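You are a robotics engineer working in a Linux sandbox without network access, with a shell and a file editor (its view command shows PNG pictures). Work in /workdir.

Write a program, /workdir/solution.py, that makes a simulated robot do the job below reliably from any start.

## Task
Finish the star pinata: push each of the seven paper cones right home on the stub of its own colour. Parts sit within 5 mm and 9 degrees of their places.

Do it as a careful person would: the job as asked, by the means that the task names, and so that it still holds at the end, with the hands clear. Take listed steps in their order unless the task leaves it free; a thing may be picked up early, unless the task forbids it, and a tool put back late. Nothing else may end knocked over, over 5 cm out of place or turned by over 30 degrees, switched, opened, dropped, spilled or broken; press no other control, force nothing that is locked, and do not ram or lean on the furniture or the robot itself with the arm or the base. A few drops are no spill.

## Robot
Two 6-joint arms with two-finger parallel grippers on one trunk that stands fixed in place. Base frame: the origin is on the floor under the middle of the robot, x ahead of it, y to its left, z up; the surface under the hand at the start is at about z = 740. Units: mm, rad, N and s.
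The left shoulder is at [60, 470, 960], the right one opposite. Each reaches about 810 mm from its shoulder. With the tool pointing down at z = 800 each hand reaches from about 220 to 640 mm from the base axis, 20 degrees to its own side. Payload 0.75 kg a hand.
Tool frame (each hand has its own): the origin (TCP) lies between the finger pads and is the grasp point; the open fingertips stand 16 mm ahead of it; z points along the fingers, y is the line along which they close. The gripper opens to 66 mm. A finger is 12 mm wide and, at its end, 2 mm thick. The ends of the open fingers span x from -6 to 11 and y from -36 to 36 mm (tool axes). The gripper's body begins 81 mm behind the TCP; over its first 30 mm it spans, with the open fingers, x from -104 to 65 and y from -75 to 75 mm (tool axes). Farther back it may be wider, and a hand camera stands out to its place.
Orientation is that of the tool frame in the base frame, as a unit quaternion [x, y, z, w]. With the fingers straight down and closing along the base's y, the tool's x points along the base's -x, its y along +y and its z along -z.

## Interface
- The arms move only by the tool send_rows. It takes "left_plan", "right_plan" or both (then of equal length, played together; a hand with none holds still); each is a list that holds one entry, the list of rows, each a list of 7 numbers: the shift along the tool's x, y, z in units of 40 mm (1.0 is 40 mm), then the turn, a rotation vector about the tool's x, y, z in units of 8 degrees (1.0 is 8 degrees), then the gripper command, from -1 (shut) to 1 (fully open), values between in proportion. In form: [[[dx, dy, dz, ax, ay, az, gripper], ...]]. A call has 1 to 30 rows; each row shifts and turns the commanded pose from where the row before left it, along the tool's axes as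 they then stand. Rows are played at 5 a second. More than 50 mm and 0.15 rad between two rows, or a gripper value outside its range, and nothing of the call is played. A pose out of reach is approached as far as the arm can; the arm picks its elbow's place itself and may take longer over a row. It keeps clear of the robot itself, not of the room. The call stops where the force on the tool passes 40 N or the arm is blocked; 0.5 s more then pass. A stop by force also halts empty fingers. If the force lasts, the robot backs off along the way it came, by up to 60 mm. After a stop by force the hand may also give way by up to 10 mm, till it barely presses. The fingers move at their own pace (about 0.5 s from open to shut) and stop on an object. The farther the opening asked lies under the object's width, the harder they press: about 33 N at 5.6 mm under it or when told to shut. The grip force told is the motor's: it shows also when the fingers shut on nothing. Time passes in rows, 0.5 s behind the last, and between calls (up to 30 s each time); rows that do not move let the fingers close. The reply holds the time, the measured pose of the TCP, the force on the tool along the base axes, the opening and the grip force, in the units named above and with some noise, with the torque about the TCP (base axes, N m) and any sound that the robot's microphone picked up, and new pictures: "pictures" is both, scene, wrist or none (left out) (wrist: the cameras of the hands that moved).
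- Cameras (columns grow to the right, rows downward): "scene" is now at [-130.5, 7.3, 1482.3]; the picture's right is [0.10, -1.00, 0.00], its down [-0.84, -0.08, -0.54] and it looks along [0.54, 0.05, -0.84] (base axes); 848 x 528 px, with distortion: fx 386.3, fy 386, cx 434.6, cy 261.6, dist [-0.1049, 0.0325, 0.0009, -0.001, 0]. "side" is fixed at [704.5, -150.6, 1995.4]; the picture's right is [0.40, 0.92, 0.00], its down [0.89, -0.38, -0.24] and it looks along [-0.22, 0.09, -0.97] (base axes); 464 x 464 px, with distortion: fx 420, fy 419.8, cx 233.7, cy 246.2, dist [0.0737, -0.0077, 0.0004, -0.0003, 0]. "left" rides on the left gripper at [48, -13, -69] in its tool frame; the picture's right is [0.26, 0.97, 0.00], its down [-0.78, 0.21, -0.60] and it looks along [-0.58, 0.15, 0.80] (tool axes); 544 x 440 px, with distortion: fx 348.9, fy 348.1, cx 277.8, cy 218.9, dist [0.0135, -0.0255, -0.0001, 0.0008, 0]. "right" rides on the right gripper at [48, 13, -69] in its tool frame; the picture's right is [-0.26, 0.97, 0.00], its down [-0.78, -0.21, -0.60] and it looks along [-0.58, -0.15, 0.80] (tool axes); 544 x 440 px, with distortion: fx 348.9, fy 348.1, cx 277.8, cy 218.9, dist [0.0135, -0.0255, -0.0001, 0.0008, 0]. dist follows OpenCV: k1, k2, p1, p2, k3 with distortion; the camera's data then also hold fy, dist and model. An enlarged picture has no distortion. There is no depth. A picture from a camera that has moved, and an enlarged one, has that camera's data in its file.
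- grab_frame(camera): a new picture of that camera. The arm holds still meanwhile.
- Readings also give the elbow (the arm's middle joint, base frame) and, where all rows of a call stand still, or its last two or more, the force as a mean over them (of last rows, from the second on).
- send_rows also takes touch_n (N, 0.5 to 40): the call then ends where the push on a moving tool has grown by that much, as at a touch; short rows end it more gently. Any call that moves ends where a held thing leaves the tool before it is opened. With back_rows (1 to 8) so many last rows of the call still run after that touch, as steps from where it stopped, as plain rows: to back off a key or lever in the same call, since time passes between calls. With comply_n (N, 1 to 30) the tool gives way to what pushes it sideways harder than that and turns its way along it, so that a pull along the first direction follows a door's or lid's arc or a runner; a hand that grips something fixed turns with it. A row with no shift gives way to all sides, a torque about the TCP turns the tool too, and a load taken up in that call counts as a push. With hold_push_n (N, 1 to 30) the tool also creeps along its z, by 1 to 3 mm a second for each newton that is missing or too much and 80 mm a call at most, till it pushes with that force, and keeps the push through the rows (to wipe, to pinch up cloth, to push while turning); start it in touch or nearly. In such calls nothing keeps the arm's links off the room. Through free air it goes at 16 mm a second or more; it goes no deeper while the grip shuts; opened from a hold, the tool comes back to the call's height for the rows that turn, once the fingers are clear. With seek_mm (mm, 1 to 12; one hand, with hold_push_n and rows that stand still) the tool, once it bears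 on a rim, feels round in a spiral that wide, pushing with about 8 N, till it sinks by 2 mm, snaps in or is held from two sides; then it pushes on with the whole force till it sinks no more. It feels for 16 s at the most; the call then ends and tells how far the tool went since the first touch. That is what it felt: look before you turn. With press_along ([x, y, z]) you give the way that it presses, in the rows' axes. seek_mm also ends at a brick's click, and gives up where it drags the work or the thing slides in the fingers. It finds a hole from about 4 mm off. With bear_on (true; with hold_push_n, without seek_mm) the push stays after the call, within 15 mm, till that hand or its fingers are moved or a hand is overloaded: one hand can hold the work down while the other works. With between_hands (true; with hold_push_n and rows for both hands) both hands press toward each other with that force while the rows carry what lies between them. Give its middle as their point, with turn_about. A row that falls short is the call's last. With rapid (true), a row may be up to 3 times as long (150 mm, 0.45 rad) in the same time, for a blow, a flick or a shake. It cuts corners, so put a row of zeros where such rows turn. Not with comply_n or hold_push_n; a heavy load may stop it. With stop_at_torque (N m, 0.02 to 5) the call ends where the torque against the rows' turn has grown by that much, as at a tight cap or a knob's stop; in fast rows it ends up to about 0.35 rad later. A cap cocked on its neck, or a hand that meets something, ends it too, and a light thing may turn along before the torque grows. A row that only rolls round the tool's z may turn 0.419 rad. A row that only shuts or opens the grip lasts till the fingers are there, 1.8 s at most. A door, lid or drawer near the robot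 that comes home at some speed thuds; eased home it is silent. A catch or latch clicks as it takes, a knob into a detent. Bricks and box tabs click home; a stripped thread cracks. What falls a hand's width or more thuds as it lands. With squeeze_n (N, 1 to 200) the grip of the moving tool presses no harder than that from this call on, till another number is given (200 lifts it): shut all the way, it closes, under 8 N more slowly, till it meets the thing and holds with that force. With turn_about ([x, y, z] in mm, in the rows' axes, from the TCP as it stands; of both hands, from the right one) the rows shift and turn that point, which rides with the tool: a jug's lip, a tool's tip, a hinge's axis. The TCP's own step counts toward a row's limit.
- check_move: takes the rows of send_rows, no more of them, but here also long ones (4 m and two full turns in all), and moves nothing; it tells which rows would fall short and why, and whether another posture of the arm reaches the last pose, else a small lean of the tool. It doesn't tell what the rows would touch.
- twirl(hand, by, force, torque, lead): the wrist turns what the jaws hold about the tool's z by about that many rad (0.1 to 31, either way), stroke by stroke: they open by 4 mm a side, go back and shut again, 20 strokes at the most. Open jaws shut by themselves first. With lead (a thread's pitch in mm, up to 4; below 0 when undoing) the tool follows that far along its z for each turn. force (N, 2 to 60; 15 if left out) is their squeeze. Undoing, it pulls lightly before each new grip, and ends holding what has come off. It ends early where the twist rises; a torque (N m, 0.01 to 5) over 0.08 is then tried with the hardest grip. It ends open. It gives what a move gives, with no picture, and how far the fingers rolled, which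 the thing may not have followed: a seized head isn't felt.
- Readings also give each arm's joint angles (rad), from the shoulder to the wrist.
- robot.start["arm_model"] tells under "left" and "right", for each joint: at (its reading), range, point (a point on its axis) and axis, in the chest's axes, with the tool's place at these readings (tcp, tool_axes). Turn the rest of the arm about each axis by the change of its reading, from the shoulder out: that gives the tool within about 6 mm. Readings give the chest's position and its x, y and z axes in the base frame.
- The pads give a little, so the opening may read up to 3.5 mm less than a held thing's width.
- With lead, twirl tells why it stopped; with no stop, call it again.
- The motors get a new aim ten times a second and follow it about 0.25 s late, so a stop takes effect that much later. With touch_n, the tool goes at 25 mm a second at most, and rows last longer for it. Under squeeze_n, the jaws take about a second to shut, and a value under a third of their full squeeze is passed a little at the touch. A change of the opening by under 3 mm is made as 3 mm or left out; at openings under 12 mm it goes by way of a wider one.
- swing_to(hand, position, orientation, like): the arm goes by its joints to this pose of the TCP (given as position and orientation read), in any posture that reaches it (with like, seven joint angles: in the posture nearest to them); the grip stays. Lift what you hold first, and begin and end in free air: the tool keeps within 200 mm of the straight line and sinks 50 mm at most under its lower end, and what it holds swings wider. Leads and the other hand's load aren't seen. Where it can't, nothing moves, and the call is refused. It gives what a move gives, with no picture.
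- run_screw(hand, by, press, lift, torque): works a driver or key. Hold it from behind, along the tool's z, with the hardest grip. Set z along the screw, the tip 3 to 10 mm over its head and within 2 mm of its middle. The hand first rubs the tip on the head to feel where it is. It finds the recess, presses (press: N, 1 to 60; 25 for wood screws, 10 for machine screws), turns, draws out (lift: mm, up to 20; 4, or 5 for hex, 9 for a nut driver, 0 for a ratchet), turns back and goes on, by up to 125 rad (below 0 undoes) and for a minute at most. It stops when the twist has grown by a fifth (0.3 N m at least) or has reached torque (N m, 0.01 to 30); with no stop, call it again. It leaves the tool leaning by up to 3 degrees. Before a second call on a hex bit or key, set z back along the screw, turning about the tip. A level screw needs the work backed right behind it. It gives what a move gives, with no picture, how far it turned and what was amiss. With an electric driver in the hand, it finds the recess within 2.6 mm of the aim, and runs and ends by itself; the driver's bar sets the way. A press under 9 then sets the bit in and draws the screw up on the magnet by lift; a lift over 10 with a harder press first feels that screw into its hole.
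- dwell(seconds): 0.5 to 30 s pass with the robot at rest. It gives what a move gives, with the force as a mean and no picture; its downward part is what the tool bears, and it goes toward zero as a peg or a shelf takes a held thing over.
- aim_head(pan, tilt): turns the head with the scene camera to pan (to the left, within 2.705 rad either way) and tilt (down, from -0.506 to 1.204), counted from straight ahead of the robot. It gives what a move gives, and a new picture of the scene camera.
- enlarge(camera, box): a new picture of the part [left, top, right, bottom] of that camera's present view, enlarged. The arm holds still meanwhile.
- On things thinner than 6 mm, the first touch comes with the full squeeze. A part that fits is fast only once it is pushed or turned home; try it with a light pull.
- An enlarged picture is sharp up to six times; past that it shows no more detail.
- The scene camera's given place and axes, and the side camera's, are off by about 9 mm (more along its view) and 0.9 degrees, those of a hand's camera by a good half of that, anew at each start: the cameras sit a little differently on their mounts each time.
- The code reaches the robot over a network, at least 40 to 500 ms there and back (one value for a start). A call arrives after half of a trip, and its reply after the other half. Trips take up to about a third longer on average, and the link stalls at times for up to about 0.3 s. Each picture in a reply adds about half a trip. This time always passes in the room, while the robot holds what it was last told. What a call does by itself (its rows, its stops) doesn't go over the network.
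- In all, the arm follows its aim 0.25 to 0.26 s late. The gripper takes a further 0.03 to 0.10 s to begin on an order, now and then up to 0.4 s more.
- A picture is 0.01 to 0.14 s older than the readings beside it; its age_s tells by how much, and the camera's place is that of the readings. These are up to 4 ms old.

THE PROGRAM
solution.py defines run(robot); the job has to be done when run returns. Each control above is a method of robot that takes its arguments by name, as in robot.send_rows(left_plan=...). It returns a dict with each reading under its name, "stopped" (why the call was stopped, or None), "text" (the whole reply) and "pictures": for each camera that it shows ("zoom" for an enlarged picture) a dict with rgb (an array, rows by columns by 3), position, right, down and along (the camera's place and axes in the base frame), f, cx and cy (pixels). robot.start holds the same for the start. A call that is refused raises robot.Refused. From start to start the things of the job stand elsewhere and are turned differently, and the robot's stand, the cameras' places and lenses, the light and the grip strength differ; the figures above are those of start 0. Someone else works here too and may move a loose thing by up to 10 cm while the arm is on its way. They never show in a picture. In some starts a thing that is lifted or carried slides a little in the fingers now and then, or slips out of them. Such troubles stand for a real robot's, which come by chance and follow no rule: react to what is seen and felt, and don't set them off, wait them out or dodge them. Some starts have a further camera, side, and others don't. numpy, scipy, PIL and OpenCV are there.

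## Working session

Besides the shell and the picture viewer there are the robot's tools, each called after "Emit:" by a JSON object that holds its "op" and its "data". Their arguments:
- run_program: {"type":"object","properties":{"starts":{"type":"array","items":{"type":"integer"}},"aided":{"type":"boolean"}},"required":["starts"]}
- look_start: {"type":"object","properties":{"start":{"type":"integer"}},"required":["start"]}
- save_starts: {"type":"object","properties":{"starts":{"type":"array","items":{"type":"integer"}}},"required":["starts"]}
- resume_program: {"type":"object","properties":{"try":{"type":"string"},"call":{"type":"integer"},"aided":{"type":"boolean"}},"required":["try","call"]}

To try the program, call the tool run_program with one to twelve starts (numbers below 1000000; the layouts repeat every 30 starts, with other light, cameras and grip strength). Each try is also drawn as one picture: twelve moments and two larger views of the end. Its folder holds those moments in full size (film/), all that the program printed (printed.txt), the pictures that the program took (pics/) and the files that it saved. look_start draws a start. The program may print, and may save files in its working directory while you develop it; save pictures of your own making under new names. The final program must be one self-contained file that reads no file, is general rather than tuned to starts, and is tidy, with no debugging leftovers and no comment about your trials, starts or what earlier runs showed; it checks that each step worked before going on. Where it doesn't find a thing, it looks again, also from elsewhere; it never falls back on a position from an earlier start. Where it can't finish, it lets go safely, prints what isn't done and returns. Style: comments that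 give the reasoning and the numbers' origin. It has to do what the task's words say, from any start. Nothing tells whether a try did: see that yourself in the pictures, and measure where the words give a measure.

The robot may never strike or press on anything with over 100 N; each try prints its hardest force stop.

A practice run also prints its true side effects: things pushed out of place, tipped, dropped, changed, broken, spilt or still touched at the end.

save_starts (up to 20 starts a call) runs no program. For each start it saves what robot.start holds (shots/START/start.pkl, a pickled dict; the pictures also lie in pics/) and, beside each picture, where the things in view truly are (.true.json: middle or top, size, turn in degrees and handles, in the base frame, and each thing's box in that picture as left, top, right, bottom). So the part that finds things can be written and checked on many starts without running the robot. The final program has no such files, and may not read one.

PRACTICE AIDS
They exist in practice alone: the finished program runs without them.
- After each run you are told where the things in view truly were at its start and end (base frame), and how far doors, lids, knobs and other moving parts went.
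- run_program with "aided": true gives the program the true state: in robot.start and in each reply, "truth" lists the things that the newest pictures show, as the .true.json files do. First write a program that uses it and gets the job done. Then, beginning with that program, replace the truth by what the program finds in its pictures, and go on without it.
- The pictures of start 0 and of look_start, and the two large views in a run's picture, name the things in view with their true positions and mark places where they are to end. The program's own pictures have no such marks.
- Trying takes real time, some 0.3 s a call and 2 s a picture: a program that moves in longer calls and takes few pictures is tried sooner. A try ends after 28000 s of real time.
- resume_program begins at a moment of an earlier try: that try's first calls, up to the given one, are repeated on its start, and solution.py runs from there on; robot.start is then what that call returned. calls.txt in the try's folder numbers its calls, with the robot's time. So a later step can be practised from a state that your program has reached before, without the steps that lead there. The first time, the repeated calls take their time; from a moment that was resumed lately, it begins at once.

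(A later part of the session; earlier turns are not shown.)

```bash
cd /workdir; cat src/p4_plan.py
```

```text
# ------------------------------------------------------------------------------------------------
# Room to move. Arms and things are strings of beads: rows of x, y, z and radius.
# ------------------------------------------------------------------------------------------------
# One finger (y counts from its pad), then the gripper's rail, its two cameras and its motor.
FINGER_BEADS = np.array([[3.5, 1, 10, 7], [3.5, 4, -5, 9], [3.5, 6, -22, 13], [-6.5, 9, -42, 12],
                         [13.5, 9, -42, 12], [-12.5, 11, -64, 13], [19.5, 11, -64, 13]])
GRIPPER_BEADS = np.array([[0, y, -100, 31] for y in (-54, -18, 18, 54)] + [
    [-79, 0, -107, 28], [-45, 0, -120, 20], [53, -10, -77, 17], [53, 10, -77, 17],
    [0, 0, -140, 35], [0, 0, -175, 34], [0, 0, -200, 36]])
CONE_BEADS = np.array([[0, 0, s, r] for s, r in
                       ((11, 24), (32, 21), (55, 16), (75, 11), (93, 8), (112, 12))])
CORE_BEAD = np.array([[0, 0, 0, 70]])
STUB_BEAD = np.array([[0, 0, 86, 19]])
FOOT_BEADS = np.array([[*about(2, k * 45 * DEG)[:2, 0] * 48, -108, 20] for k in range(8)])
BASE_BEADS = np.array([[60, y, 880, 70] for y in (-470, 470)])
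LEVERS = np.array([450, 450, 400, 150, 200, 120])       # the length that each joint swings
# The gap at a cone's mouth that the head lets pass. A side cone that is home sinks by 4 degrees
# about the lower edge of its mouth, which leaves 1.7 mm; the head's measure is good to 2 mm.
HOME = 4.2
DECK_EDGE, DECK_TOP = 178.0, 833.0      # the platform that the arms are mounted on


def held_beads(arm):
    return None if arm.held is None else placed(arm.held, CONE_BEADS)


def arm_beads(arm, joints, opening, load=None):
    """`load` are the beads of a held thing, in the tool's frame."""
    elbow, wrist, hand = arm.frames(joints)
    finger = FINGER_BEADS + [0, opening / 2, 0, 0]
    beads = [finger, finger * [1, -1, 1, 1], GRIPPER_BEADS] + ([] if load is None else [load])
    shoulder = arm.shoulder[:3, 3]
    limbs = np.stack([shoulder + (elbow - shoulder) * k for k in (0.6, 0.8)]
                     + [elbow + (wrist - elbow) * k / 6 for k in range(6)], -2)
    limbs = np.concatenate([limbs, np.full(limbs.shape[:-1] + (1,), 42.0)], -1)
    return np.concatenate([placed(hand, np.vstack(beads)), limbs], -2)


class Room:
    """What has to be kept clear of."""

    def __init__(self, beads, leaflet):
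        self.beads = np.vstack([BASE_BEADS] + beads)
        self.leaflet = leaflet

    def clearance(self, beads):
        """The least gap between each string of beads and all but the table (mm)."""
        points, radii = beads[..., :3], beads[..., 3]
        x, y, z = np.moveaxis(points, -1, 0)
        others = cdist(points.reshape(-1, 3), self.beads[:, :3]) - self.beads[:, 3]
        gaps = [others.min(1).reshape(radii.shape), np.maximum(x - DECK_EDGE, z - DECK_TOP),
                np.maximum(740 - np.abs(y), z - 1000)]      # other furniture stands at the sides
        if self.leaflet is not None:
            box, half = self.leaflet
            outside = np.maximum(np.abs((points - box[:3, 3]) @ box[:3, :3]) - half, 0)
            gaps.append(np.linalg.norm(outside, axis=-1))
        return (np.min(gaps, 0) - radii).min(-1)


def over_table(beads):
    return (beads[..., 2] - beads[..., 3]).min(-1) - TABLE


class Layout:
    """Where the things are believed to be."""

    def __init__(self, ball=None, loose=(), seated=(), leaflet=None):
        self.ball = ball
        self.loose = dict(loose)         # cones on the table
        self.seated = dict(seated)       # cones on the ball, each in its stub's frame
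        self.leaflet = leaflet

    def copy(self, ball=None):
        return Layout(self.ball if ball is None else ball, self.loose, self.seated, self.leaflet)

    def cone(self, colour):
        if colour in self.seated:
            return self.ball @ stub_frame(colour) @ self.seated[colour]
        return self.loose[colour]

    def pending(self):
        """The cones that are still to be put on or to be pushed home."""
        return [colour for colour in ORDER if colour in self.loose
                or colour in self.seated and self.seated[colour][2, 3] > SEAT + HOME]

    def star_solids(self):
        return ball_solids(self.ball) + cone_solids(*(self.cone(colour) for colour in self.seated))

    def star_beads(self, spare=None):
        """The ball with its cones, in its own frame; without the stub that a hand works at."""
        beads = [FOOT_BEADS] + ([CORE_BEAD] if spare is None else [])
        for colour in ORDER:
            if colour != spare:
                beads.append(placed(stub_frame(colour), STUB_BEAD) if colour not in self.seated else
                             placed(stub_frame(colour) @ self.seated[colour], CONE_BEADS))
        return np.vstack(beads)

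    def room(self, cone=None, stub=None, star=True, more=()):
        """All things but the loose cone or the stub that a hand works at."""
        beads = [placed(c, CONE_BEADS) for colour, c in self.loose.items() if colour != cone]
        if star and self.ball is not None:
            beads.append(placed(self.ball, self.star_beads(stub)))
        return Room(beads + list(more), self.leaflet)


def reach_left(joints):
    """How far a posture is from the joints' limits and from a straight elbow, in mm's worth."""
    # The shoulder's limit bounds the reach over the table, so it is used almost to the end.
    spare = np.minimum(joints - LOWEST, HIGHEST - joints) * [100, 160, 100, 100, 100, 100] - [5, 0, 5, 5, 5, 5]
    return np.min([spare.min(-1),
                   60 * (joints[..., 2] - CRANK - 0.25), 100 * (2.05 - np.abs(joints[..., 4]))], 0)


def rate(arm, hands, room, opening=OPEN, load=None):
    """Marks ways of moving, each a series of nearby poses, in both postures of the wrist.

    A pose's mark is its clearance or the reach left, whichever is less. Fine work is also kept
    away from a straight wrist, where small moves spin the forearm. Gives joints and marks.
    """
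    joints = arm.postures(hands)
    marks = np.minimum(reach_left(joints), 100 * (np.abs(joints[..., 4]) - 0.1))
    marks[..., 1:][np.abs(np.diff(joints, axis=-2)).max(-1) > 0.7] = -99
    worth = np.minimum.accumulate(marks, -1) > 0
    marks[worth] = np.minimum(marks[worth], room.clearance(arm_beads(arm, joints[worth], opening, load)))
    return joints, marks


def route(arm, goal, room):
    """Corners of a short and roomy way for the joints, from where they are to a goal."""
    start, dice = arm.goal, arm.dice
    best = (np.inf, None)
    for attempt in range(400):
        # Corners lie near the straight way, with the shoulder raised; later ones stray farther.
        corners = start + np.sort(dice.uniform(-0.3, 1.3, 2)).clip(0, 1)[:, None] * (goal - start)
        if attempt:
            spread = np.array([0.2, 0.1, 0.25, 0.4, 0.4, 0.4]) * min(attempt / 60, 2)
            corners += dice.normal(size=(2, 6)) * spread
            corners[:, 1] -= dice.uniform(0, 0.6)
            if reach_left(corners).min() < 0 or np.abs(corners[:, 4]).min() < 0.25:
                continue
        corners = past_straight_wrist([start, *corners, goal] if attempt else [start, goal])
        path = np.vstack([np.linspace(a, b, int(np.linalg.norm((b - a) * LEVERS) / 15) + 2)
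                          for a, b in zip(corners, corners[1:])])
        gone = np.r_[0, np.cumsum(np.linalg.norm(np.diff(path, axis=0) * LEVERS, axis=1))]
        beads = arm_beads(arm, path, arm.read("finger_gap"), held_beads(arm))
        gaps = np.minimum(room.clearance(beads), over_table(beads))
        # On its way an arm trails by up to 20 mm. Only near the ends may there be less room.
        wanted = np.minimum(np.minimum(gaps[0] + gone / 5, gaps[-1] + (gone[-1] - gone) / 5) - 3, 35)
        if not attempt and (gaps > wanted).all():
            return corners[1:]
        cost = gone[-1] + (np.maximum(40 - gaps, 0) ** 2).sum() / 2
        if (gaps > np.minimum(wanted, 15) - 3).all() and cost < best[0]:
            best = (cost, corners[1:])
        if attempt >= 50 and best[1]:
            break
    if best[1] is None:
        raise Trouble(f"there is no free way for the {arm.name} arm")
    return best[1]


# ------------------------------------------------------------------------------------------------
# Plans. A hand on a round thing is `frame @ grip`: the frame is the thing's, spun about its axis,
# and the hand leans in from the frame's -x side.
# ------------------------------------------------------------------------------------------------
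def grip_at(place, slant, depth):
    """The fingers' middle plane (x = 3.5 in the tool's frame) through a place on the axis."""
    return along(place) @ pose(about(1, np.pi - slant * DEG)) @ pose(place=[-3.5, 0, -depth])


# On a cone's collar. At 47 degrees the tassel just clears the gripper's body and the hand's camera
# the table, and that camera looks past the cone's mouth at the stub. Over a lying cone the body
# needs 10 degrees more; the other slants serve only to lay it down in a better place.
CONE_GRIP = grip_at(16, 47, 4)
FAR_GRIP = grip_at(50, 62, 4)               # reaches 30 mm farther, to fetch a cone nearer
LYING_GRIPS = [grip_at(16, slant, 4) for slant in (57, 80, 100, 120, 138)]
BALL_GRIPS = [grip_at(91, lean, 0) for lean in (10, 25, 40, 55, 70)]  # the fingertips just over the rosette
APPROACH = np.array([-55.0, 0.0, 30.0])     # from here the hand's camera sees the place of the grip
LIFT = 150.0                                # a lifted cone clears the standing ones
OVERLAP = STUB_TIP - SEAT
STAND_OFF = OVERLAP + 27                    # from the seat: the stub's tip just comes into view
SLIDE_STEPS = 12                            # a ball's path has so many for the slide, then for the turn
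GOOD, LEAST = 14.0, 3.0                     # marks that are wanted, and that will do at need

Plan = namedtuple("Plan", "mark arm frame grip joints")


def spun(frame, degrees):
    return frame @ pose(about(2, np.asarray(degrees) * DEG))


def drawn_back(frame, share):
    return frame @ pose(place=share * APPROACH)


def best_plan(arm, frames, grip, joints, marks):
    """Of ways that have room enough, the one with the least twisted wrist."""
    worst = marks.min(-1)
    liking = (np.minimum(worst, 24) + np.minimum(reach_left(joints).min(-1), 50) / 10
              - np.abs(joints[..., 0, 3]) - np.abs(joints[..., 0, 5]) / 2
              + arm.whim * arm.dice.uniform(size=worst.shape))
    wrist, way = np.unravel_index(np.argmax(np.where(worst > LEAST, liking + 99, worst)), worst.shape)
    return Plan(worst[wrist, way], arm, frames[way], grip, joints[wrist, way, 0])


def grips_for(cone):
    """The ways to hold a loose cone; with the first one it can be put on."""
    return [CONE_GRIP, FAR_GRIP] if upright(cone) else LYING_GRIPS


def plan_take(arm, layout, colour, grip):
    """How to take a cone from the table and lift it; the same way serves to put it down."""
    cone = layout.loose[colour]
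    if upright(cone):
        frames = spun(cone, np.arange(0, 360, 10))
    else:
        frames = with_y_toward(cone, np.cross(UP, cone[:3, 2]))[None]
    ways = ([drawn_back(frames, share) for share in (1, 0.5)]
            + [shifted(frames, share * LIFT * UP) for share in (0, 0.33, 0.67, 1)])
    return best_plan(arm, frames, grip, *rate(arm, np.stack(ways, 1) @ grip, layout.room(cone=colour),
                                              load=placed(inv(grip), CONE_BEADS)))


def plan_any_take(arms, layout, colour):
    return max((plan_take(arm, layout, colour, grip) for grip in grips_for(layout.loose[colour]) for arm in arms),
               key=lambda plan: min(plan.mark, GOOD))


def plan_leave(arm, layout, colour, grip, standing, spots):
    """Where to put down a held cone so that it is easy to take again, or None."""
    layout, shoulder = layout.copy(), arm.shoulder[:2, 3]
    others = [cone[:2, 3] for other, cone in layout.loose.items() if other != colour]
    # 450 mm from the shoulder is the middle of the arm's range; the star's points reach out 190 mm.
    cost = (np.abs(np.linalg.norm(spots - shoulder, axis=1) - 450) / 3
            + np.maximum(330 - np.linalg.norm(spots - layout.ball[:2, 3], axis=1), 0)
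            + np.maximum(150 - cdist(spots, np.reshape(others, (-1, 2))), 0).sum(1))
    plans = []
    for spot in spots[np.argsort(cost)[:120:3]]:
        toward = np.arctan2(*(shoulder - spot)[::-1])
        for heading in [None] if standing else toward + np.array([0, -35, 35, -70, 70]) * DEG:
            layout.loose[colour] = cone = resting_cone(spot, heading)
            if cdist((cone @ along(90))[None, :2, 3], spots).min() < 20:       # its tip, too, is over the table
                plan = plan_take(arm, layout, colour, grip)
                again = plan_take(arm, layout, colour, grips_for(cone)[0])
                plans.append(plan._replace(mark=min(plan.mark, again.mark)))
                if plans[-1].mark >= GOOD + 5:
                    return plans[-1]
    return max((plan for plan in plans if plan.mark >= LEAST), key=lambda plan: plan.mark, default=None)


def plan_shift(arms, layout, spots):
    """A cone that lies awkwardly, or is in such a one's way, and how to take it; or (None, None)."""
    def mark(colour, without):
        rest = {other: cone for other, cone in layout.loose.items() if other != without}
        return plan_any_take(arms, Layout(loose=rest, leaflet=layout.leaflet), colour).mark

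    awkward = [colour for colour, cone in layout.loose.items()
               if max(plan_take(arm, layout, colour, grips_for(cone)[0]).mark for arm in arms) < LEAST]
    in_the_way = [colour for colour in layout.loose if any(
        other != colour and min(mark(other, colour), GOOD) > mark(other, None) + 3 for other in awkward)]
    for colour in awkward + in_the_way:
        take = plan_any_take(arms, layout, colour)
        if take.mark >= LEAST and plan_leave(take.arm, layout, colour, take.grip, upright(layout.loose[colour]), spots):
            return colour, take
    return None, None


def plan_put(arm, layout, colour, grip=CONE_GRIP):
    """How to push a cone on its stub and leave it there. The frame is that of the seat."""
    spins = np.arange(0, 360, 10) if colour == TOP else np.arange(-70, 71, 10)
    frames = spun(layout.ball @ stub_frame(colour) @ along(SEAT), spins)
    ways = ([frames @ along(share * STAND_OFF) for share in (1, 0.5, 0)]
            + [drawn_back(frames, share) for share in (0.5, 1)])
    return best_plan(arm, frames, grip, *rate(arm, np.stack(ways, 1) @ grip, layout.room(colour, colour)))


def plan_vantage(arm, layout, plan):
    """Where, counted from the seat, to hold a cone so that the camera sees the whole stub past it.

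    The camera is mounted a little to one side, and has the wider view on the other.
    """
    room = layout.room()
    for back, aside in ((45, 60), (45, -60), (30, 40), (30, -40), (0, 40), (0, -40), (30, 0)):
        offset = np.array([-back, aside * arm.side, 50.0])
        way = plan.frame @ pose(place=np.linspace(offset, STAND_OFF * UP, 4)) @ plan.grip
        joints, marks = rate(arm, way[None], room, arm.read("finger_gap"), held_beads(arm))
        if marks[np.argmin(np.abs(joints[:, 0, -1] - plan.joints).sum(1))].min() > min(plan.mark - 2, 8):
            return offset
    return STAND_OFF * UP


def plan_cone(arms, layout, colour):
    """The best way to take a cone that also lets it be put on, or None."""
    plans = []
    for arm in arms:
        if colour in layout.seated:
            plans.append(plan_put(arm, layout, colour))
        elif distance(layout.loose[colour], arm.shoulder) < 840:
            put = plan_put(arm, layout, colour, grips_for(layout.loose[colour])[0])
            if put.mark >= LEAST:
                take = plan_take(arm, layout, colour, put.grip)
                plans.append(take._replace(mark=min(take.mark, put.mark)))
    return max((plan for plan in plans if plan.mark >= LEAST), key=lambda plan: plan.mark, default=None)


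def next_cone(arms, layout):
    """The first cone in the leaflet's order that has room enough, else the one that has most."""
    pending = layout.pending()
    best = (None, None)
    for colour in pending:
        if colour == TOP and len(pending) > 1:
            continue
        plan = plan_cone(arms, layout, colour)
        if plan and plan.mark >= GOOD:
            return colour, plan
        if plan and (best[1] is None or plan.mark > best[1].mark):
            best = (colour, plan)
    return best


def plan_look(arm, point, room, near):
    """Joints, close to the given ones, from which the hand's camera sees a point from a safe way off."""
    # The fingers hide the lower half of the picture, and a held cone all but its top quarter.
    angle, spans = (20, (240, 290, 340)) if arm.held is None else (11, (290, 340))
    sight = about(1, -angle * DEG) @ UP
    hands = np.array([
        pose(about(2, heading * DEG) @ about(1, (180 - lean) * DEG), point)
        @ pose(place=-arm.mount[:3, 3] - span * sight)
        for heading, lean, span in product(range(0, 360, 15), (0, 15, 30, 45), spans)])
    joints, marks = rate(arm, hands[:, None], room, load=held_beads(arm))
    joints, marks = joints.reshape(-1, 6), marks.ravel()
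    # In passing, a wrist that is nearly straight does no harm, so only clearance has to be ample.
    gaps = room.clearance(arm_beads(arm, joints, OPEN, held_beads(arm)))
    liking = np.minimum(gaps, 55) + np.minimum(marks, 15) - np.linalg.norm((joints - near) * LEVERS, axis=1) / 12
    liking += 3 * arm.whim * arm.dice.uniform(size=liking.shape)
    if marks.max() < LEAST:
        raise Trouble(f"the {arm.name} arm cannot look at {point.round()}")
    return joints[np.argmax(np.where(marks >= LEAST, liking, -np.inf))]


def turn_to(start, end):
    return wrap(yaw_of(end) - yaw_of(start))


def ball_there(ball, target):
    return distance(ball, target) < 12 and abs(turn_to(ball, target)) < 5 * DEG


def plan_stroke(arms, layout, spots, target):
    """A move that brings the ball nearer to a target, as a plan and the ball's poses; or None."""
    ball, stubs = layout.ball, [TOP]
    # The top stub is in reach up to 750 mm from a shoulder, a side stub 85 mm farther.
    if min(distance(ball, arm.shoulder) for arm in arms) > 740:
        way = unit((target - ball)[:3, 3] + 1e-6)
        leads = {colour: (ball @ stub_frame(colour))[:3, 2] @ way for colour in RING if colour not in layout.seated}
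        stubs += [colour for colour in sorted(leads, key=leads.get, reverse=True) if leads[colour] > 0.2]
    return next(filter(None, (stroke_by(stub, arms, layout, spots, target) for stub in stubs)), None)


def stroke_by(stub, arms, layout, spots, target):
    """The best move of the ball with a hand on this stub, or None.

    The ball is too heavy to be lifted, so it is slid and then turned. By its top stub it slides
    upright only along the line on which the fingers close; any other way it pivots between them
    and tips. By a side stub it can only be drawn the way that stub points.
    """
    ball, around, on_top = layout.ball, layout.room(star=False), stub == TOP
    frames = spun(ball @ stub_frame(stub), np.arange(0, 360, 10) if on_top else np.arange(-60, 61, 15))
    way = (target - ball)[:2, 3] * (distance(ball, target) > 12)
    headings = np.arctan2(*frames[:, 1::-1, 1 if on_top else 2].T)
    headings += np.clip(wrap(2 * (np.arctan2(*way[::-1]) - headings)) / 2, -10 * DEG, 10 * DEG)
    lines = about(2, headings)[:, None, :2, 0]
    slid, turned = np.clip(np.linspace(0, 2, 2 * SLIDE_STEPS + 1) - [[0], [1]], 0, 1)
    places = ball[:2, 3] + lines * (lines @ way)[..., None] * slid[:, None]
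    yaws = yaw_of(ball) + on_top * turned * turn_to(ball, target)
    paths = ball_pose(places[..., 0], places[..., 1], yaws)
    gaps = around.clearance(placed(paths, layout.star_beads()))
    on_table = cdist(places.reshape(-1, 2), np.vstack([spots, ball[:2, 3]])).min(1) < 25
    free = (gaps > min(GOOD, gaps[0, 0] - 1)) & on_table.reshape(gaps.shape)
    left = np.linalg.norm(places - target[:2, 3], axis=-1) + 30 * np.abs(yaws - yaws[-1])

    carried = paths @ (inv(ball) @ frames)[:, None]
    ways = np.concatenate([drawn_back(frames, 1)[:, None], drawn_back(frames, 0.5)[:, None], carried], 1)
    best = (left[0, 0] - 2, None)
    for arm, grip in product(arms, BALL_GRIPS):
        joints, marks = rate(arm, ways @ grip, around)
        # Wherever the stroke ends, the hand has to be able to draw back.
        leaving = rate(arm, drawn_back(carried, 1) @ grip, around)[1]
        marks[..., 2:] = np.minimum(marks[..., 2:], leaving) * free
        # The hand turns with the star, so it has to be clear of it only until it holds it.
        marks[..., :3] = np.minimum(marks[..., :3], rate(arm, ways[:, :3] @ grip, layout.room(stub=stub))[1] + 5)
        marks = np.minimum.accumulate(marks, -1)[..., 2:]
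        costs = np.where(marks > 8, left + np.maximum(30 - marks, 0) / 20, np.inf)
        wrist, spin, end = np.unravel_index(np.argmin(costs), costs.shape)
        if costs[wrist, spin, end] < best[0]:
            plan = Plan(marks[wrist, spin, end], arm, frames[spin], grip, joints[wrist, spin, 0])
            best = (costs[wrist, spin, end], (plan, paths[spin, :end + 1]))
    return best[1]


def arrives(arms, layout, spots, target):
    """Whether five strokes bring the ball to a target."""
    for _ in range(5):
        stroke = plan_stroke(arms, layout, spots, target)
        if stroke is None:
            break
        layout = layout.copy(stroke[1][-1])
        if ball_there(layout.ball, target):
            break
    return ball_there(layout.ball, target)


def worth(arms, layout, thorough):
    """What the cones are worth that can be put on, one after another, with the ball left as it is.

    A thorough count also gives a little for cones that can at least be taken up.
    """
    layout, total = layout.copy(), 0.0
    while True:
        colour, plan = next_cone(arms, layout)
        if plan is None:
            break
        total += 10 + 2 * min(plan.mark, GOOD + 3) + min(plan.mark, 24) / 2
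        layout.loose.pop(colour, None)
        layout.seated[colour] = along(SEAT)
    if thorough:
        marks = np.array([plan_any_take(arms, layout, colour).mark for colour in layout.loose])
        total += np.minimum(marks[marks >= LEAST], GOOD + 3).sum()
    return total


def plan_ball(arms, layout, spots, thorough):
    """A pose for the ball that is worth the move, or None.

    Cones sit loosely on their stubs, so the ball is best handled early and seldom.
    """
    here = layout.ball[:2, 3]
    feet = np.array([cone[:2, 3] for cone in layout.loose.values()]).reshape(-1, 2)
    around = layout.room(star=False)
    # Both arms reach best 370 mm ahead of the middle; the star's points reach out 190 mm.
    cost = np.linalg.norm(spots - [370, 0], axis=1) + np.maximum(190 - cdist(spots, feet), 0).sum(1)
    count, spacing = (18, 65) if thorough else (6, 45)
    places, tried = [here], [here]
    for spot in spots[np.argsort(cost)]:
        if len(places) < count and len(tried) < 3 * count and cdist([spot], tried).min() > spacing:
            target = ball_pose(*spot, yaw_of(layout.ball))
            if around.clearance(placed(target, layout.star_beads())) > GOOD + 4:
                tried.append(spot)
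                if arrives(arms, layout, spots, target):
                    places.append(spot)
    staying = worth(arms, layout, thorough)
    options = []
    for place, yaw in product(places, np.arange(0, 360, 15) * DEG):
        target = ball_pose(*place, yaw)
        effort = abs(turn_to(layout.ball, target)) + 3 * (place is not here)
        if staying and not thorough:
            effort += 5 + 2 * len(layout.seated)
        options.append((worth(arms, layout.copy(target), thorough) - effort - staying, target))
    for gain, target in sorted(options, key=lambda option: -option[0])[:20]:
        if gain > 0 and not ball_there(layout.ball, target) and arrives(arms, layout, spots, target):
            return target
    return None


def table_spots(feet):
    """A grid of places that are surely on the table: among these feet, or a little behind them."""
    borders = ConvexHull(np.vstack([feet, feet + [120, 0]])).equations
    grid = np.mgrid[290:800:20.0, -560:561:20.0].reshape(2, -1).T
    # The ball's foot is 30 mm wider all round than a cone.
    return grid[((grid - [30, 0]) @ borders[:, :2].T + borders[:, 2]).max(1) < 0]
```

```bash
cd /workdir; cat src/p2_see.py
```

```text
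# ------------------------------------------------------------------------------------------------
# Seeing
# ------------------------------------------------------------------------------------------------
def likeness(rgb, colour):
    """How much each pixel looks like a paper, from 0 to 1."""
    hsv = cv2.cvtColor(np.ascontiguousarray(rgb, np.float32) / 255, cv2.COLOR_RGB2HSV)
    hues, saturations = PAPERS[colour][:4], PAPERS[colour][4:]
    return (np.interp(hsv[..., 0], hues, [0, 1, 1, 0], period=360)
            * np.interp(hsv[..., 1], saturations, [0, 1]) * np.interp(hsv[..., 2], [0.06, 0.12], [0, 1]))


def given_camera(picture):
    axes = np.stack([picture["right"], picture["down"], picture["along"]], 1)
    return pose(Rotation.from_matrix(axes).as_matrix(), picture["position"])


def on_round(place, radius, angles):
    place, radius, angles = np.broadcast_arrays(place, radius, angles)
    return np.stack([radius * np.cos(angles), radius * np.sin(angles), place], -1)


class View:
    """A picture together with the pose that its camera is believed to have."""

    def __init__(self, picture, camera):
        self.rgb = picture["rgb"].astype(np.float32)
        self.size = np.array(self.rgb.shape[1::-1])
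        self.camera = camera
        self.eye = camera[:3, 3]
        self.focal = np.array([picture["f"], picture.get("fy", picture["f"])], float)
        self.middle = np.array([picture["cx"], picture["cy"]], float)
        self.dist = np.asarray(picture.get("dist", np.zeros(5)), float)
        self._papers = {}

    def within(self, frame):
        """The same view, with all places counted in another frame."""
        view = copy(self)
        view.camera = inv(frame) @ self.camera
        view.eye = view.camera[:3, 3]
        return view

    def paper(self, colour):
        if colour not in self._papers:
            self._papers[colour] = likeness(self.rgb, colour)
        return self._papers[colour]

    def depth(self, points):
        return (points - self.eye) @ self.camera[:3, 2]

    def scale(self, points):
        """Pixels per mm at these points."""
        return self.focal[0] / np.maximum(self.depth(points), 10)

    def project(self, points):
        local = (points - self.eye) @ self.camera[:3, :3]
        # The lens formula folds back far outside the picture, hence the clip.
        flat = np.clip(local[..., :2] / np.maximum(local[..., 2:], 10), -1.6, 1.6)
        x, y = flat[..., 0], flat[..., 1]
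        k1, k2, p1, p2 = self.dist[:4]
        r2 = x * x + y * y
        gain = 1 + k1 * r2 + k2 * r2 * r2
        bent = np.stack([x * gain + 2 * p1 * x * y + p2 * (r2 + 2 * x * x),
                         y * gain + 2 * p2 * x * y + p1 * (r2 + 2 * y * y)], -1)
        return bent * self.focal + self.middle

    def on_level(self, pixels, height):
        """Where the rays through these pixels meet a level plane."""
        flat = (np.asarray(pixels, float).reshape(-1, 1, 2) - self.middle) / self.focal
        flat = cv2.undistortPoints(flat, np.eye(3), self.dist)[:, 0]
        rays = np.c_[flat, np.ones(len(flat))] @ self.camera[:3, :3].T
        return self.eye + rays * ((height - self.eye[2]) / np.minimum(rays[:, 2], -0.02))[:, None]

    def inside(self, pixels, border=0):
        return ((pixels >= border) & (pixels <= self.size - 1 - border)).all(-1)

    def lookup(self, image, pixels):
        """An image's values at these pixels, 0 outside of it."""
        at = np.clip(np.round(pixels).astype(int), 0, self.size - 1)
        return image[at[..., 1], at[..., 0]] * self.inside(pixels)

    def cover(self, solids, margin=0.0):
        """The pixels covered by some convex solids, each grown by a margin (mm)."""
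        mask = np.zeros(self.rgb.shape[:2], np.uint8)
        for points in solids:
            if self.depth(points).max() > 10:
                hull = cv2.convexHull(np.round(self.project(points)).astype(np.int32))
                cv2.fillConvexPoly(mask, hull, 1)
                if margin:
                    cv2.polylines(mask, [hull], True, 1, int(2 * margin * self.scale(points).min()) + 1)
        return mask


def round_solid(frame, profile):
    return carry(frame, np.vstack([on_round(s, r, np.arange(20) * np.pi / 10) for s, r in profile]))


def cone_solids(*cones):
    return [round_solid(cone, profile) for cone in cones for profile in (CONE_PROFILE, TASSEL_PROFILE)]


def ball_solids(ball):
    return [round_solid(ball, BALL_PROFILE)] + [
        round_solid(ball @ stub_frame(colour), profile)
        for colour in ORDER for profile in (STUB_PROFILE, ROSETTE_PROFILE)]


def beads_along(profile):
    """A round part as a string of beads: rows of x, y, z and radius."""
    places = np.arange(profile[0][0] + 8, profile[-1][0], 7)
    return np.c_[np.outer(places, UP), np.interp(places, *np.transpose(profile)) + 1]


def placed(frame, beads):
    points = carry(frame, beads[:, :3])
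    return np.concatenate([points, np.broadcast_to(beads[:, 3:], points.shape[:-1] + (1,))], -1)


def star_screen(seated, spare=None):
    """The ball, its stubs and its cones as beads that may stand in front of something."""
    return np.vstack([[0, 0, 0, BALL_RADIUS]] + [
        placed(stub_frame(c) @ seated[c], beads_along(CONE_PROFILE + TASSEL_PROFILE[1:]))
        if c in seated else placed(stub_frame(c), beads_along(STUB_PROFILE[:2]))
        for c in ORDER if c != spare])


def ball_shape(seated, with_cones):
    """A shape is a list of round parts, each as its frame, colour, outline and screen."""
    shape, whole = [], star_screen(seated)
    for colour in ORDER:
        frame, screen = stub_frame(colour), star_screen(seated, colour)
        shape.append((frame, colour, ROSETTE_OUTLINE, whole))
        if colour not in seated:
            shape.append((frame, colour, STUB_OUTLINE, screen))
        elif with_cones:
            shape.append((frame @ seated[colour], colour, POINT_OUTLINE, screen))
    return shape


def cone_shape(colour, on_stub=False, screen=np.zeros((0, 4))):
    """A cone's mouth does not show against a stub of the same paper."""
    outlines = [CONE_OUTLINE] if on_stub else [CONE_OUTLINE, MOUTH_OUTLINE]
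    return [(pose(), colour, outline, screen) for outline in outlines]


def in_sight(eye, points, screen):
    """Which points an eye sees past the beads of a screen."""
    to_beads = screen[:, :3] - points[:, None]
    ahead = (to_beads * unit(eye - points)[:, None]).sum(2)
    return ((ahead < 0) | ((to_beads ** 2).sum(2) - ahead ** 2 > screen[:, 3] ** 2)).all(1)


def outline_points(outline, colour, eye):
    """The outline of a round part as seen from an eye, all in the part's frame.

    Yields points, their tangents, the ways out of the paper, the paper and its roughness.
    """
    for s0, r0, s1, r1, count, rough in outline.get("sides", ()):
        # A wall's edge lies where the line of sight grazes it.
        graze = (r0 - (r0 - r1) / (s1 - s0) * (eye[2] - s0)) / max(np.hypot(*eye[:2]), 1e-6)
        if abs(graze) < 0.95:
            angles = np.arctan2(eye[1], eye[0]) + np.repeat([-1, 1], count) * np.arccos(graze)
            share = np.tile((np.arange(count) + 0.5) / count, 2)[:, None]
            low, high = on_round(s0, r0, angles), on_round(s1, r1, angles)
            yield low + share * (high - low), high - low, on_round(0, 1, angles), colour, rough
    angles = np.arange(53) * 2 * np.pi / 53
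    tangents = on_round(0, 1, angles + np.pi / 2)
    for s, r, before, after, rough in outline.get("rims", ()):
        # A rim is part of the outline where just one of its two faces is turned to the eye.
        points = on_round(s, r, angles)
        faces = [on_round(np.sin(a * DEG), np.cos(a * DEG), angles) for a in (before, after)]
        seen = (faces[0] * (eye - points)).sum(1) * (faces[1] * (eye - points)).sum(1) < 0
        yield points[seen], tangents[seen], (faces[0] + faces[1])[seen], colour, rough
    gold = "gold on yellow" if colour == "yellow" else "gold"
    for s, r, way in outline.get("marks", ()):
        points = on_round(s, r, angles)
        seen = (on_round(0, 1, angles) * unit(eye - points)).sum(1) > 0.3
        yield points[seen], tangents[seen], np.tile(way * UP, (seen.sum(), 1)), gold, 0.1


def find_edges(view, pixels, normals, colour, reach):
    """How far along each normal a paper ends (px), and whether such an end was found."""
    steps = np.arange(-reach - 12, reach + 7.0)
    lines = pixels[:, None] + normals[:, None] * steps[:, None]
    sideways = normals[:, None, ::-1] * [-1.5, 1.5]
    strips = sum(cv2.remap(view.rgb, (lines + k * sideways).astype(np.float32), None,
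                           cv2.INTER_LINEAR, borderMode=cv2.BORDER_REPLICATE) for k in (-1, 0, 1)) / 3
    # The hue tells which edge is meant: paper for five pixels, then none for five.
    total = np.pad(np.cumsum(likeness(strips, colour), 1), ((0, 0), (1, 0)))
    i = np.arange(12, 2 * reach + 13)
    deep, inner, outer = ((total[:, i + k + 5] - total[:, i + k]) / 5 for k in (-11, -5, 1))
    score = np.minimum(inner - outer, 0.4) + 0.2 * (inner - outer)
    # Shade and sheen wash out the hue near an edge, so a sharp step not far from paper counts too.
    tone = np.sqrt(strips)
    step = np.linalg.norm(tone[:, i + 1] + tone[:, i + 2] - tone[:, i - 1] - tone[:, i - 2], axis=2)
    score += np.tanh(step / 4) * np.interp(np.maximum(deep, inner), [0, 0.5], [0.1, 0.7]) * (1 - 0.7 * outer)
    best = np.argmax(score - 0.12 * np.abs(steps[i]) / reach, 1)
    rows = np.arange(len(best))
    found = score[rows, best] > 0.16
    # The edge itself lies where the colours of both sides mix half and half, whatever the blur.
    offset = steps[i[best]]
    for _ in range(2):
        at = np.clip(np.round(offset - steps[0]).astype(int), 10, len(steps) - 5)
        window = strips[rows[:, None], at[:, None] + np.arange(-4, 5)]
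        outer = window[:, -2:].mean(1, keepdims=True)
        contrast = window[:, :2].mean(1, keepdims=True) - outer
        power = (contrast ** 2).sum(2) + 1e-6
        mix = np.clip(((window[:, 2:7] - outer) * contrast).sum(2) / power, -0.1, 1.1)
        offset = steps[at] - 2.5 + mix.sum(1)
    found &= (power[:, 0] > 8 ** 2) & view.inside(pixels + normals * offset[:, None], 4)
    return offset, found


def visible_outline(view, shape, body, hidden):
    """The outline of a body where the mask `hidden` leaves it free, paper by paper.

    Yields the paper, the points, their normals in the picture and their roughness (px).
    """
    own, groups = view.within(body), {}
    for frame, colour, outline, screen in shape:
        eye = view.within(body @ frame).eye
        for points, tangents, outward, paper, rough in outline_points(outline, colour, eye):
            points = carry(frame, points)
            group = np.c_[points, tangents @ frame[:3, :3].T, outward @ frame[:3, :3].T]
            groups.setdefault((paper, rough), []).append(group[in_sight(own.eye, points, screen)])
    for (paper, rough), group in groups.items():
        group = np.vstack(group)
        pixels = own.project(group[:, :3])
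        keep = own.inside(pixels, 5) & (own.depth(group[:, :3]) > 20)
        if hidden is not None:
            keep &= own.lookup(hidden, pixels) == 0
        if keep.any():
            (points, tangents, outward), pixels = np.split(group[keep], 3, 1), pixels[keep]
            normals = unit((own.project(points + 0.01 * tangents) - pixels)[:, ::-1] * [-1, 1] + 1e-12)
            normals[((own.project(points + 0.01 * outward) - pixels) * normals).sum(1) < 0] *= -1
            yield paper, carry(body, points), normals, rough * own.scale(points)


def match_outline(view, shape, body, reach, hidden):
    """Pairs a body's outline with the picture's edges.

    Gives the points, their normals in the picture, the offsets to the edges, which of these were
    found, and how far off each may fairly be (px).
    """
    out = [np.zeros((0, 8))]
    for paper, points, normals, rough in visible_outline(view, shape, body, hidden):
        offset, found = find_edges(view, view.project(points), normals, paper,
                                   max(reach, int(2 * rough.mean())))
        out.append(np.c_[points, normals, offset, found, np.hypot(0.6, rough)])
    out = np.vstack(out)
    return out[:, :3], out[:, 3:5], out[:, 5], out[:, 6] > 0, out[:, 7]


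def fit_outline(view, shape, guess, doubt, search, hidden=None, start=None, sheen=False):
    """Moves a body until its outline lies on the picture's edges.

    `doubt` is how far the guess may be off (x, y, z in mm, three turns in degrees), `search` how
    far to look for edges at first (mm). From near by, a `sheen` can pass for an edge; it always
    lies inside the true one. Gives the pose and the share of the outline that fits.
    """
    body = guess if start is None else start
    doubt = np.asarray(doubt, float) * [1, 1, 1, DEG, DEG, DEG]
    reach = float(np.clip(search * view.scale(body[:3, 3]), 4, 60))
    reaches = [int(reach)] + [int(r) for r in reach * 0.65 ** np.arange(8) if r > 4] + [4, 3]
    share = 0.0
    for reach in reaches:
        points, normals, offset, found, noise = match_outline(view, shape, body, reach, hidden)
        if found.sum() < 10:
            return body, 0.0
        count = len(found)
        points, normals, offset, noise = points[found], normals[found], offset[found], noise[found]
        moves = np.concatenate([np.broadcast_to(np.eye(3)[:, None], (3,) + points.shape),
                                np.cross(np.eye(3)[:, None], points - body[:3, 3]) / 100])
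        slopes = ((view.project(points + 0.01 * moves) - view.project(points)) * normals).sum(2).T
        slopes *= [100, 100, 100, 1e4, 1e4, 1e4]
        step, slack = np.zeros(6), np.hypot(noise, (reach - 3) / 4)
        for _ in range(6):
            # Cauchy weights; neighbouring samples err alike, so each counts as a quarter.
            miss = offset - slopes @ step
            weights = 0.25 / (slack ** 2 + miss ** 2 * np.where(sheen & (miss < 0), 3, 0.5))
            step = np.linalg.solve((slopes.T * weights) @ slopes + np.diag(doubt ** -2),
                                   (slopes.T * weights) @ offset + twist(body, guess) / doubt ** 2)
        body = twisted(body, step)
        share = (np.abs(offset - slopes @ step) < 2.5 * noise).sum() / max(count, 30)
    return body, float(share)


def search_ball(view):
    """The place and turn on the table at which the seven colours fit the picture best."""
    x, y = np.mgrid[200:850:8.0, -650:650:8.0].reshape(2, -1)
    yaws = np.arange(0, 360, 7.5) * DEG
    score = 0
    for colour in ORDER:
        image = cv2.GaussianBlur(view.paper(colour), (0, 0), 6 * view.focal[0] / np.linalg.norm(
            view.eye - view.on_level([view.middle], BALL_Z)[0]).clip(200, 900))
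        stubs = about(2, yaws) @ stub_frame(colour)[:3, 2] * 84
        points = np.c_[x, y, np.full(len(x), BALL_Z)][:, None] + stubs
        score = score + view.lookup(image, view.project(points))
    place, yaw = np.unravel_index(np.argmax(score), score.shape)
    return ball_pose(x[place], y[place], yaws[yaw]), float(score.max())


def upright(cone):
    return cone[2, 2] > 0.7


def resting_cone(place, heading=None):
    """A cone on the table with its mouth at this place: upright, or lying with this heading."""
    if heading is None:
        return pose(place=[*place[:2], TABLE])
    return pose(about(2, heading) @ about(1, 90 * DEG + LYING_DIP), [*place[:2], TABLE + 22.5])


def search_cone(view, colour, hidden):
    """Resting cones that explain patches of their colour, as (overlap, pose), the best first."""
    free = 1 - hidden
    scale = view.scale(view.on_level(view.size * [[0.5, 0.25], [0.5, 0.75]], TABLE)).max()

    def bridged(mask, width):
        return cv2.morphologyEx(mask, cv2.MORPH_CLOSE, np.ones((int(width * scale / 2) * 2 + 3,) * 2))

    # Patches belong together across the gold band, and across a point of the star that is in front.
    mask = bridged(free * (view.paper(colour) > 0.65), 10)
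    labels = cv2.connectedComponents(mask | bridged(mask, 50) & hidden)[1] * mask
    areas = np.bincount(labels.ravel()) + 1e-6
    middles = np.transpose([np.bincount(labels.ravel(), place.ravel()) / areas
                            for place in np.indices(labels.shape)[::-1]])
    places = view.on_level(middles, TABLE + 30)
    # A cone's silhouette covers 1600 to 3200 square mm; a part of it may be hidden.
    size = areas / view.scale(places) ** 2
    likely = (size > 250) & (size < 7000) & (np.abs(places[:, :2] - [550, 0]) < [400, 800]).all(1)
    found = []
    for label in [k for k in np.argsort(np.abs(np.log(size / 2500))) if k and likely[k]][:4]:
        patch = (labels == label).astype(np.uint8)
        options = []
        for heading in [None, *np.arange(0, 360, 15) * DEG]:
            cone = resting_cone([0, 0], heading)
            middle = (cone @ along(36))[:3, 3]           # of the silhouette, roughly
            aim = view.on_level([middles[label]], middle[2])[0]
            for _ in range(3):
                cone = shifted(cone, aim - middle)
                model = view.cover(cone_solids(cone)) & free
                x, y, width, height = cv2.boundingRect(model)
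                rows, columns = np.nonzero(model[y:y + height, x:x + width])
                if not len(rows):
                    break
                middle = view.on_level([[x + columns.mean(), y + rows.mean()]], middle[2])[0]
            both = cv2.countNonZero(patch & model)
            options.append((both / (areas[label] + len(rows) - both), cone))
        found += [options[0], max(options[1:], key=lambda option: option[0])]
    return sorted((option for option in found if option[0] > 0.3), key=lambda option: -option[0])


def find_cone(view, colour, hidden, last=None):
    """The cone of this colour on the table, or None.

    An upright cone has much the same silhouette as one that lies pointing away; the outline with
    the gold band tells them apart. `last` is the pose in which it was last seen.
    """
    guesses = [guess for _, guess in search_cone(view, colour, hidden)[:4]]
    fits = [fit_outline(view, cone_shape(colour), guess, [15, 15, 6, 1.5, 1.5, 12], 10, hidden)
            for guess in guesses + ([] if last is None else [last])]
    cone, share = max(fits, key=lambda fit: fit[1] + 0.08 * upright(fit[0]), default=(None, 0))
    if share < 0.45:
        return None
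    rest = resting_cone(cone[:3, 3], None if upright(cone) else np.arctan2(cone[1, 2], cone[0, 2]))
    # The line of sight is surer than the distance along it.
    return shifted(rest, view.on_level([view.project(cone[:3, 3])], rest[2, 3])[0] - rest[:3, 3])


def find_seated(view, ball, colour, hidden):
    """Whether a cone may be on its stub, and its pose in the stub's frame if that can be told."""
    view = view.within(ball @ stub_frame(colour))
    beyond = np.outer(np.arange(STUB_TIP + 12, SEAT + 98, 4), UP)
    # A cone hangs down a little on a side stub, and by more if it is only part way on.
    pixels = view.project(beyond + np.outer([0, 6, 14], [1, 0, 0])[:, None])
    if view.lookup(np.maximum(view.paper(colour), hidden), pixels).mean(1).max() < 0.3:
        return False, None
    if angle_between(unit(view.eye - SEAT * UP), UP) < 22 * DEG:
        return True, None           # seen end on, a bare stub looks much like a cone
    shape = cone_shape(colour, True, np.array([[0, 0, -SEAT, BALL_RADIUS]]))
    cone, share = max((fit_outline(view, shape, along(SEAT), [1, 1, 12, 4, 4, 1], 7, hidden,
                                   along(SEAT + gap)) for gap in (0, 12, 24)), key=lambda fit: fit[1])
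    return True, with_y_toward(cone, [0, 1, 0]) if share > 0.55 else None


def search_leaflet(view, hidden):
    """The leaflet as a box (pose, half sizes), or None; it is 420 wide, 265 high and leans back."""
    hsv = cv2.cvtColor(view.rgb / 255, cv2.COLOR_RGB2HSV)
    white = ((hsv[..., 1] < 0.25) & (hsv[..., 2] > 0.42)).astype(np.uint8)
    white = cv2.morphologyEx(white * (1 - hidden), cv2.MORPH_CLOSE, np.ones((5, 5)))
    contours, _ = cv2.findContours(white, cv2.RETR_EXTERNAL, cv2.CHAIN_APPROX_SIMPLE)
    for contour in sorted(contours, key=cv2.contourArea, reverse=True)[:4]:
        corners = view.on_level(cv2.approxPolyDP(cv2.convexHull(contour), 3, True), TABLE)
        edges = [(a, b) for a, b in zip(corners, np.roll(corners, 1, 0))
                 if 250 < abs(a[1] - b[1]) < 520 and abs(a[0] - b[0]) < 200]
        if not edges:
            continue
        a, b = min(edges, key=lambda edge: edge[0][0] + edge[1][0])
        middle = (a + b) / 2
        if 400 < middle[0] < 1100 and abs(middle[1]) < 750:
            back = np.arctan((a[0] - b[0]) / (b[1] - a[1]))
            front = pose(about(2, back) @ about(1, 20 * DEG), middle)
            half = np.array([90, max(210, 420 - np.linalg.norm(a - b) / 2), 145])
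            return front @ pose(place=[half[0], 0, half[2]]), half
    return None


OPEN = 66.0
# The outline of an open finger in the tool's frame (the other one is its mirror image).
FINGER = np.array([[16.4, 46.8, -20.0], [8.8, 32.2, 16.0], [-1.6, 32.5, 14.5], [-8.5, 33.0, -20.0]])


def finger_solids(hand, gap):
    roots = FINGER[[0, 3]] + 0.8 * (FINGER[[0, 3]] - FINGER[[1, 2]])
    finger = np.vstack([FINGER, roots]) + [0, (gap - OPEN) / 2, 0]
    return [carry(hand, finger * [1, side, 1]) for side in (-1, 1)]


def search_camera_shift(pictures, mount):
    """How far a hand camera sits from its given place, told by where its dark fingers show."""
    points, tangents = [], []
    for side in (-1, 1):
        corners = FINGER * [1, side, 1]
        for a, b, count in zip(corners, corners[1:], (10, 4, 10)):
            points += [a + (b - a) * (k + 1) / (count + 1) for k in range(count)]
            tangents += [side * (a - b)] * count
    points, tangents = np.array(points), np.array(tangents)
    view = View(pictures[0], mount)
    brightness = np.mean([np.log(p["rgb"].max(2) + 10.0) for p in pictures], 0)
    shift = np.zeros(3)
    # The mount is off by about 3 mm across the view and 6 mm along it: search 4 times as far.
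    for span, count, blur in ((13.0, 19, 3.0), (1.5, 11, 1.0)):
        grid = np.linspace(-span, span, count)
        shifts = shift + np.stack(np.meshgrid(grid, grid, 2 * grid), -1).reshape(-1, 3) @ mount[:3, :3].T
        pixels = view.project(points - shifts[:, None])
        normals = unit(view.project(points + 0.001 * tangents - shifts[:, None]) - pixels)
        normals = normals[..., ::-1] * [1, -1] * (blur + 0.7)
        image = cv2.GaussianBlur(brightness, (0, 0), blur)
        outer, inner = (map_coordinates(image, (pixels + k * normals).T[::-1], order=1, mode="nearest")
                        for k in (1, -1))
        shift = shifts[np.argmax(np.tanh((outer - inner) / 0.6).mean(0))]
    return shift
```

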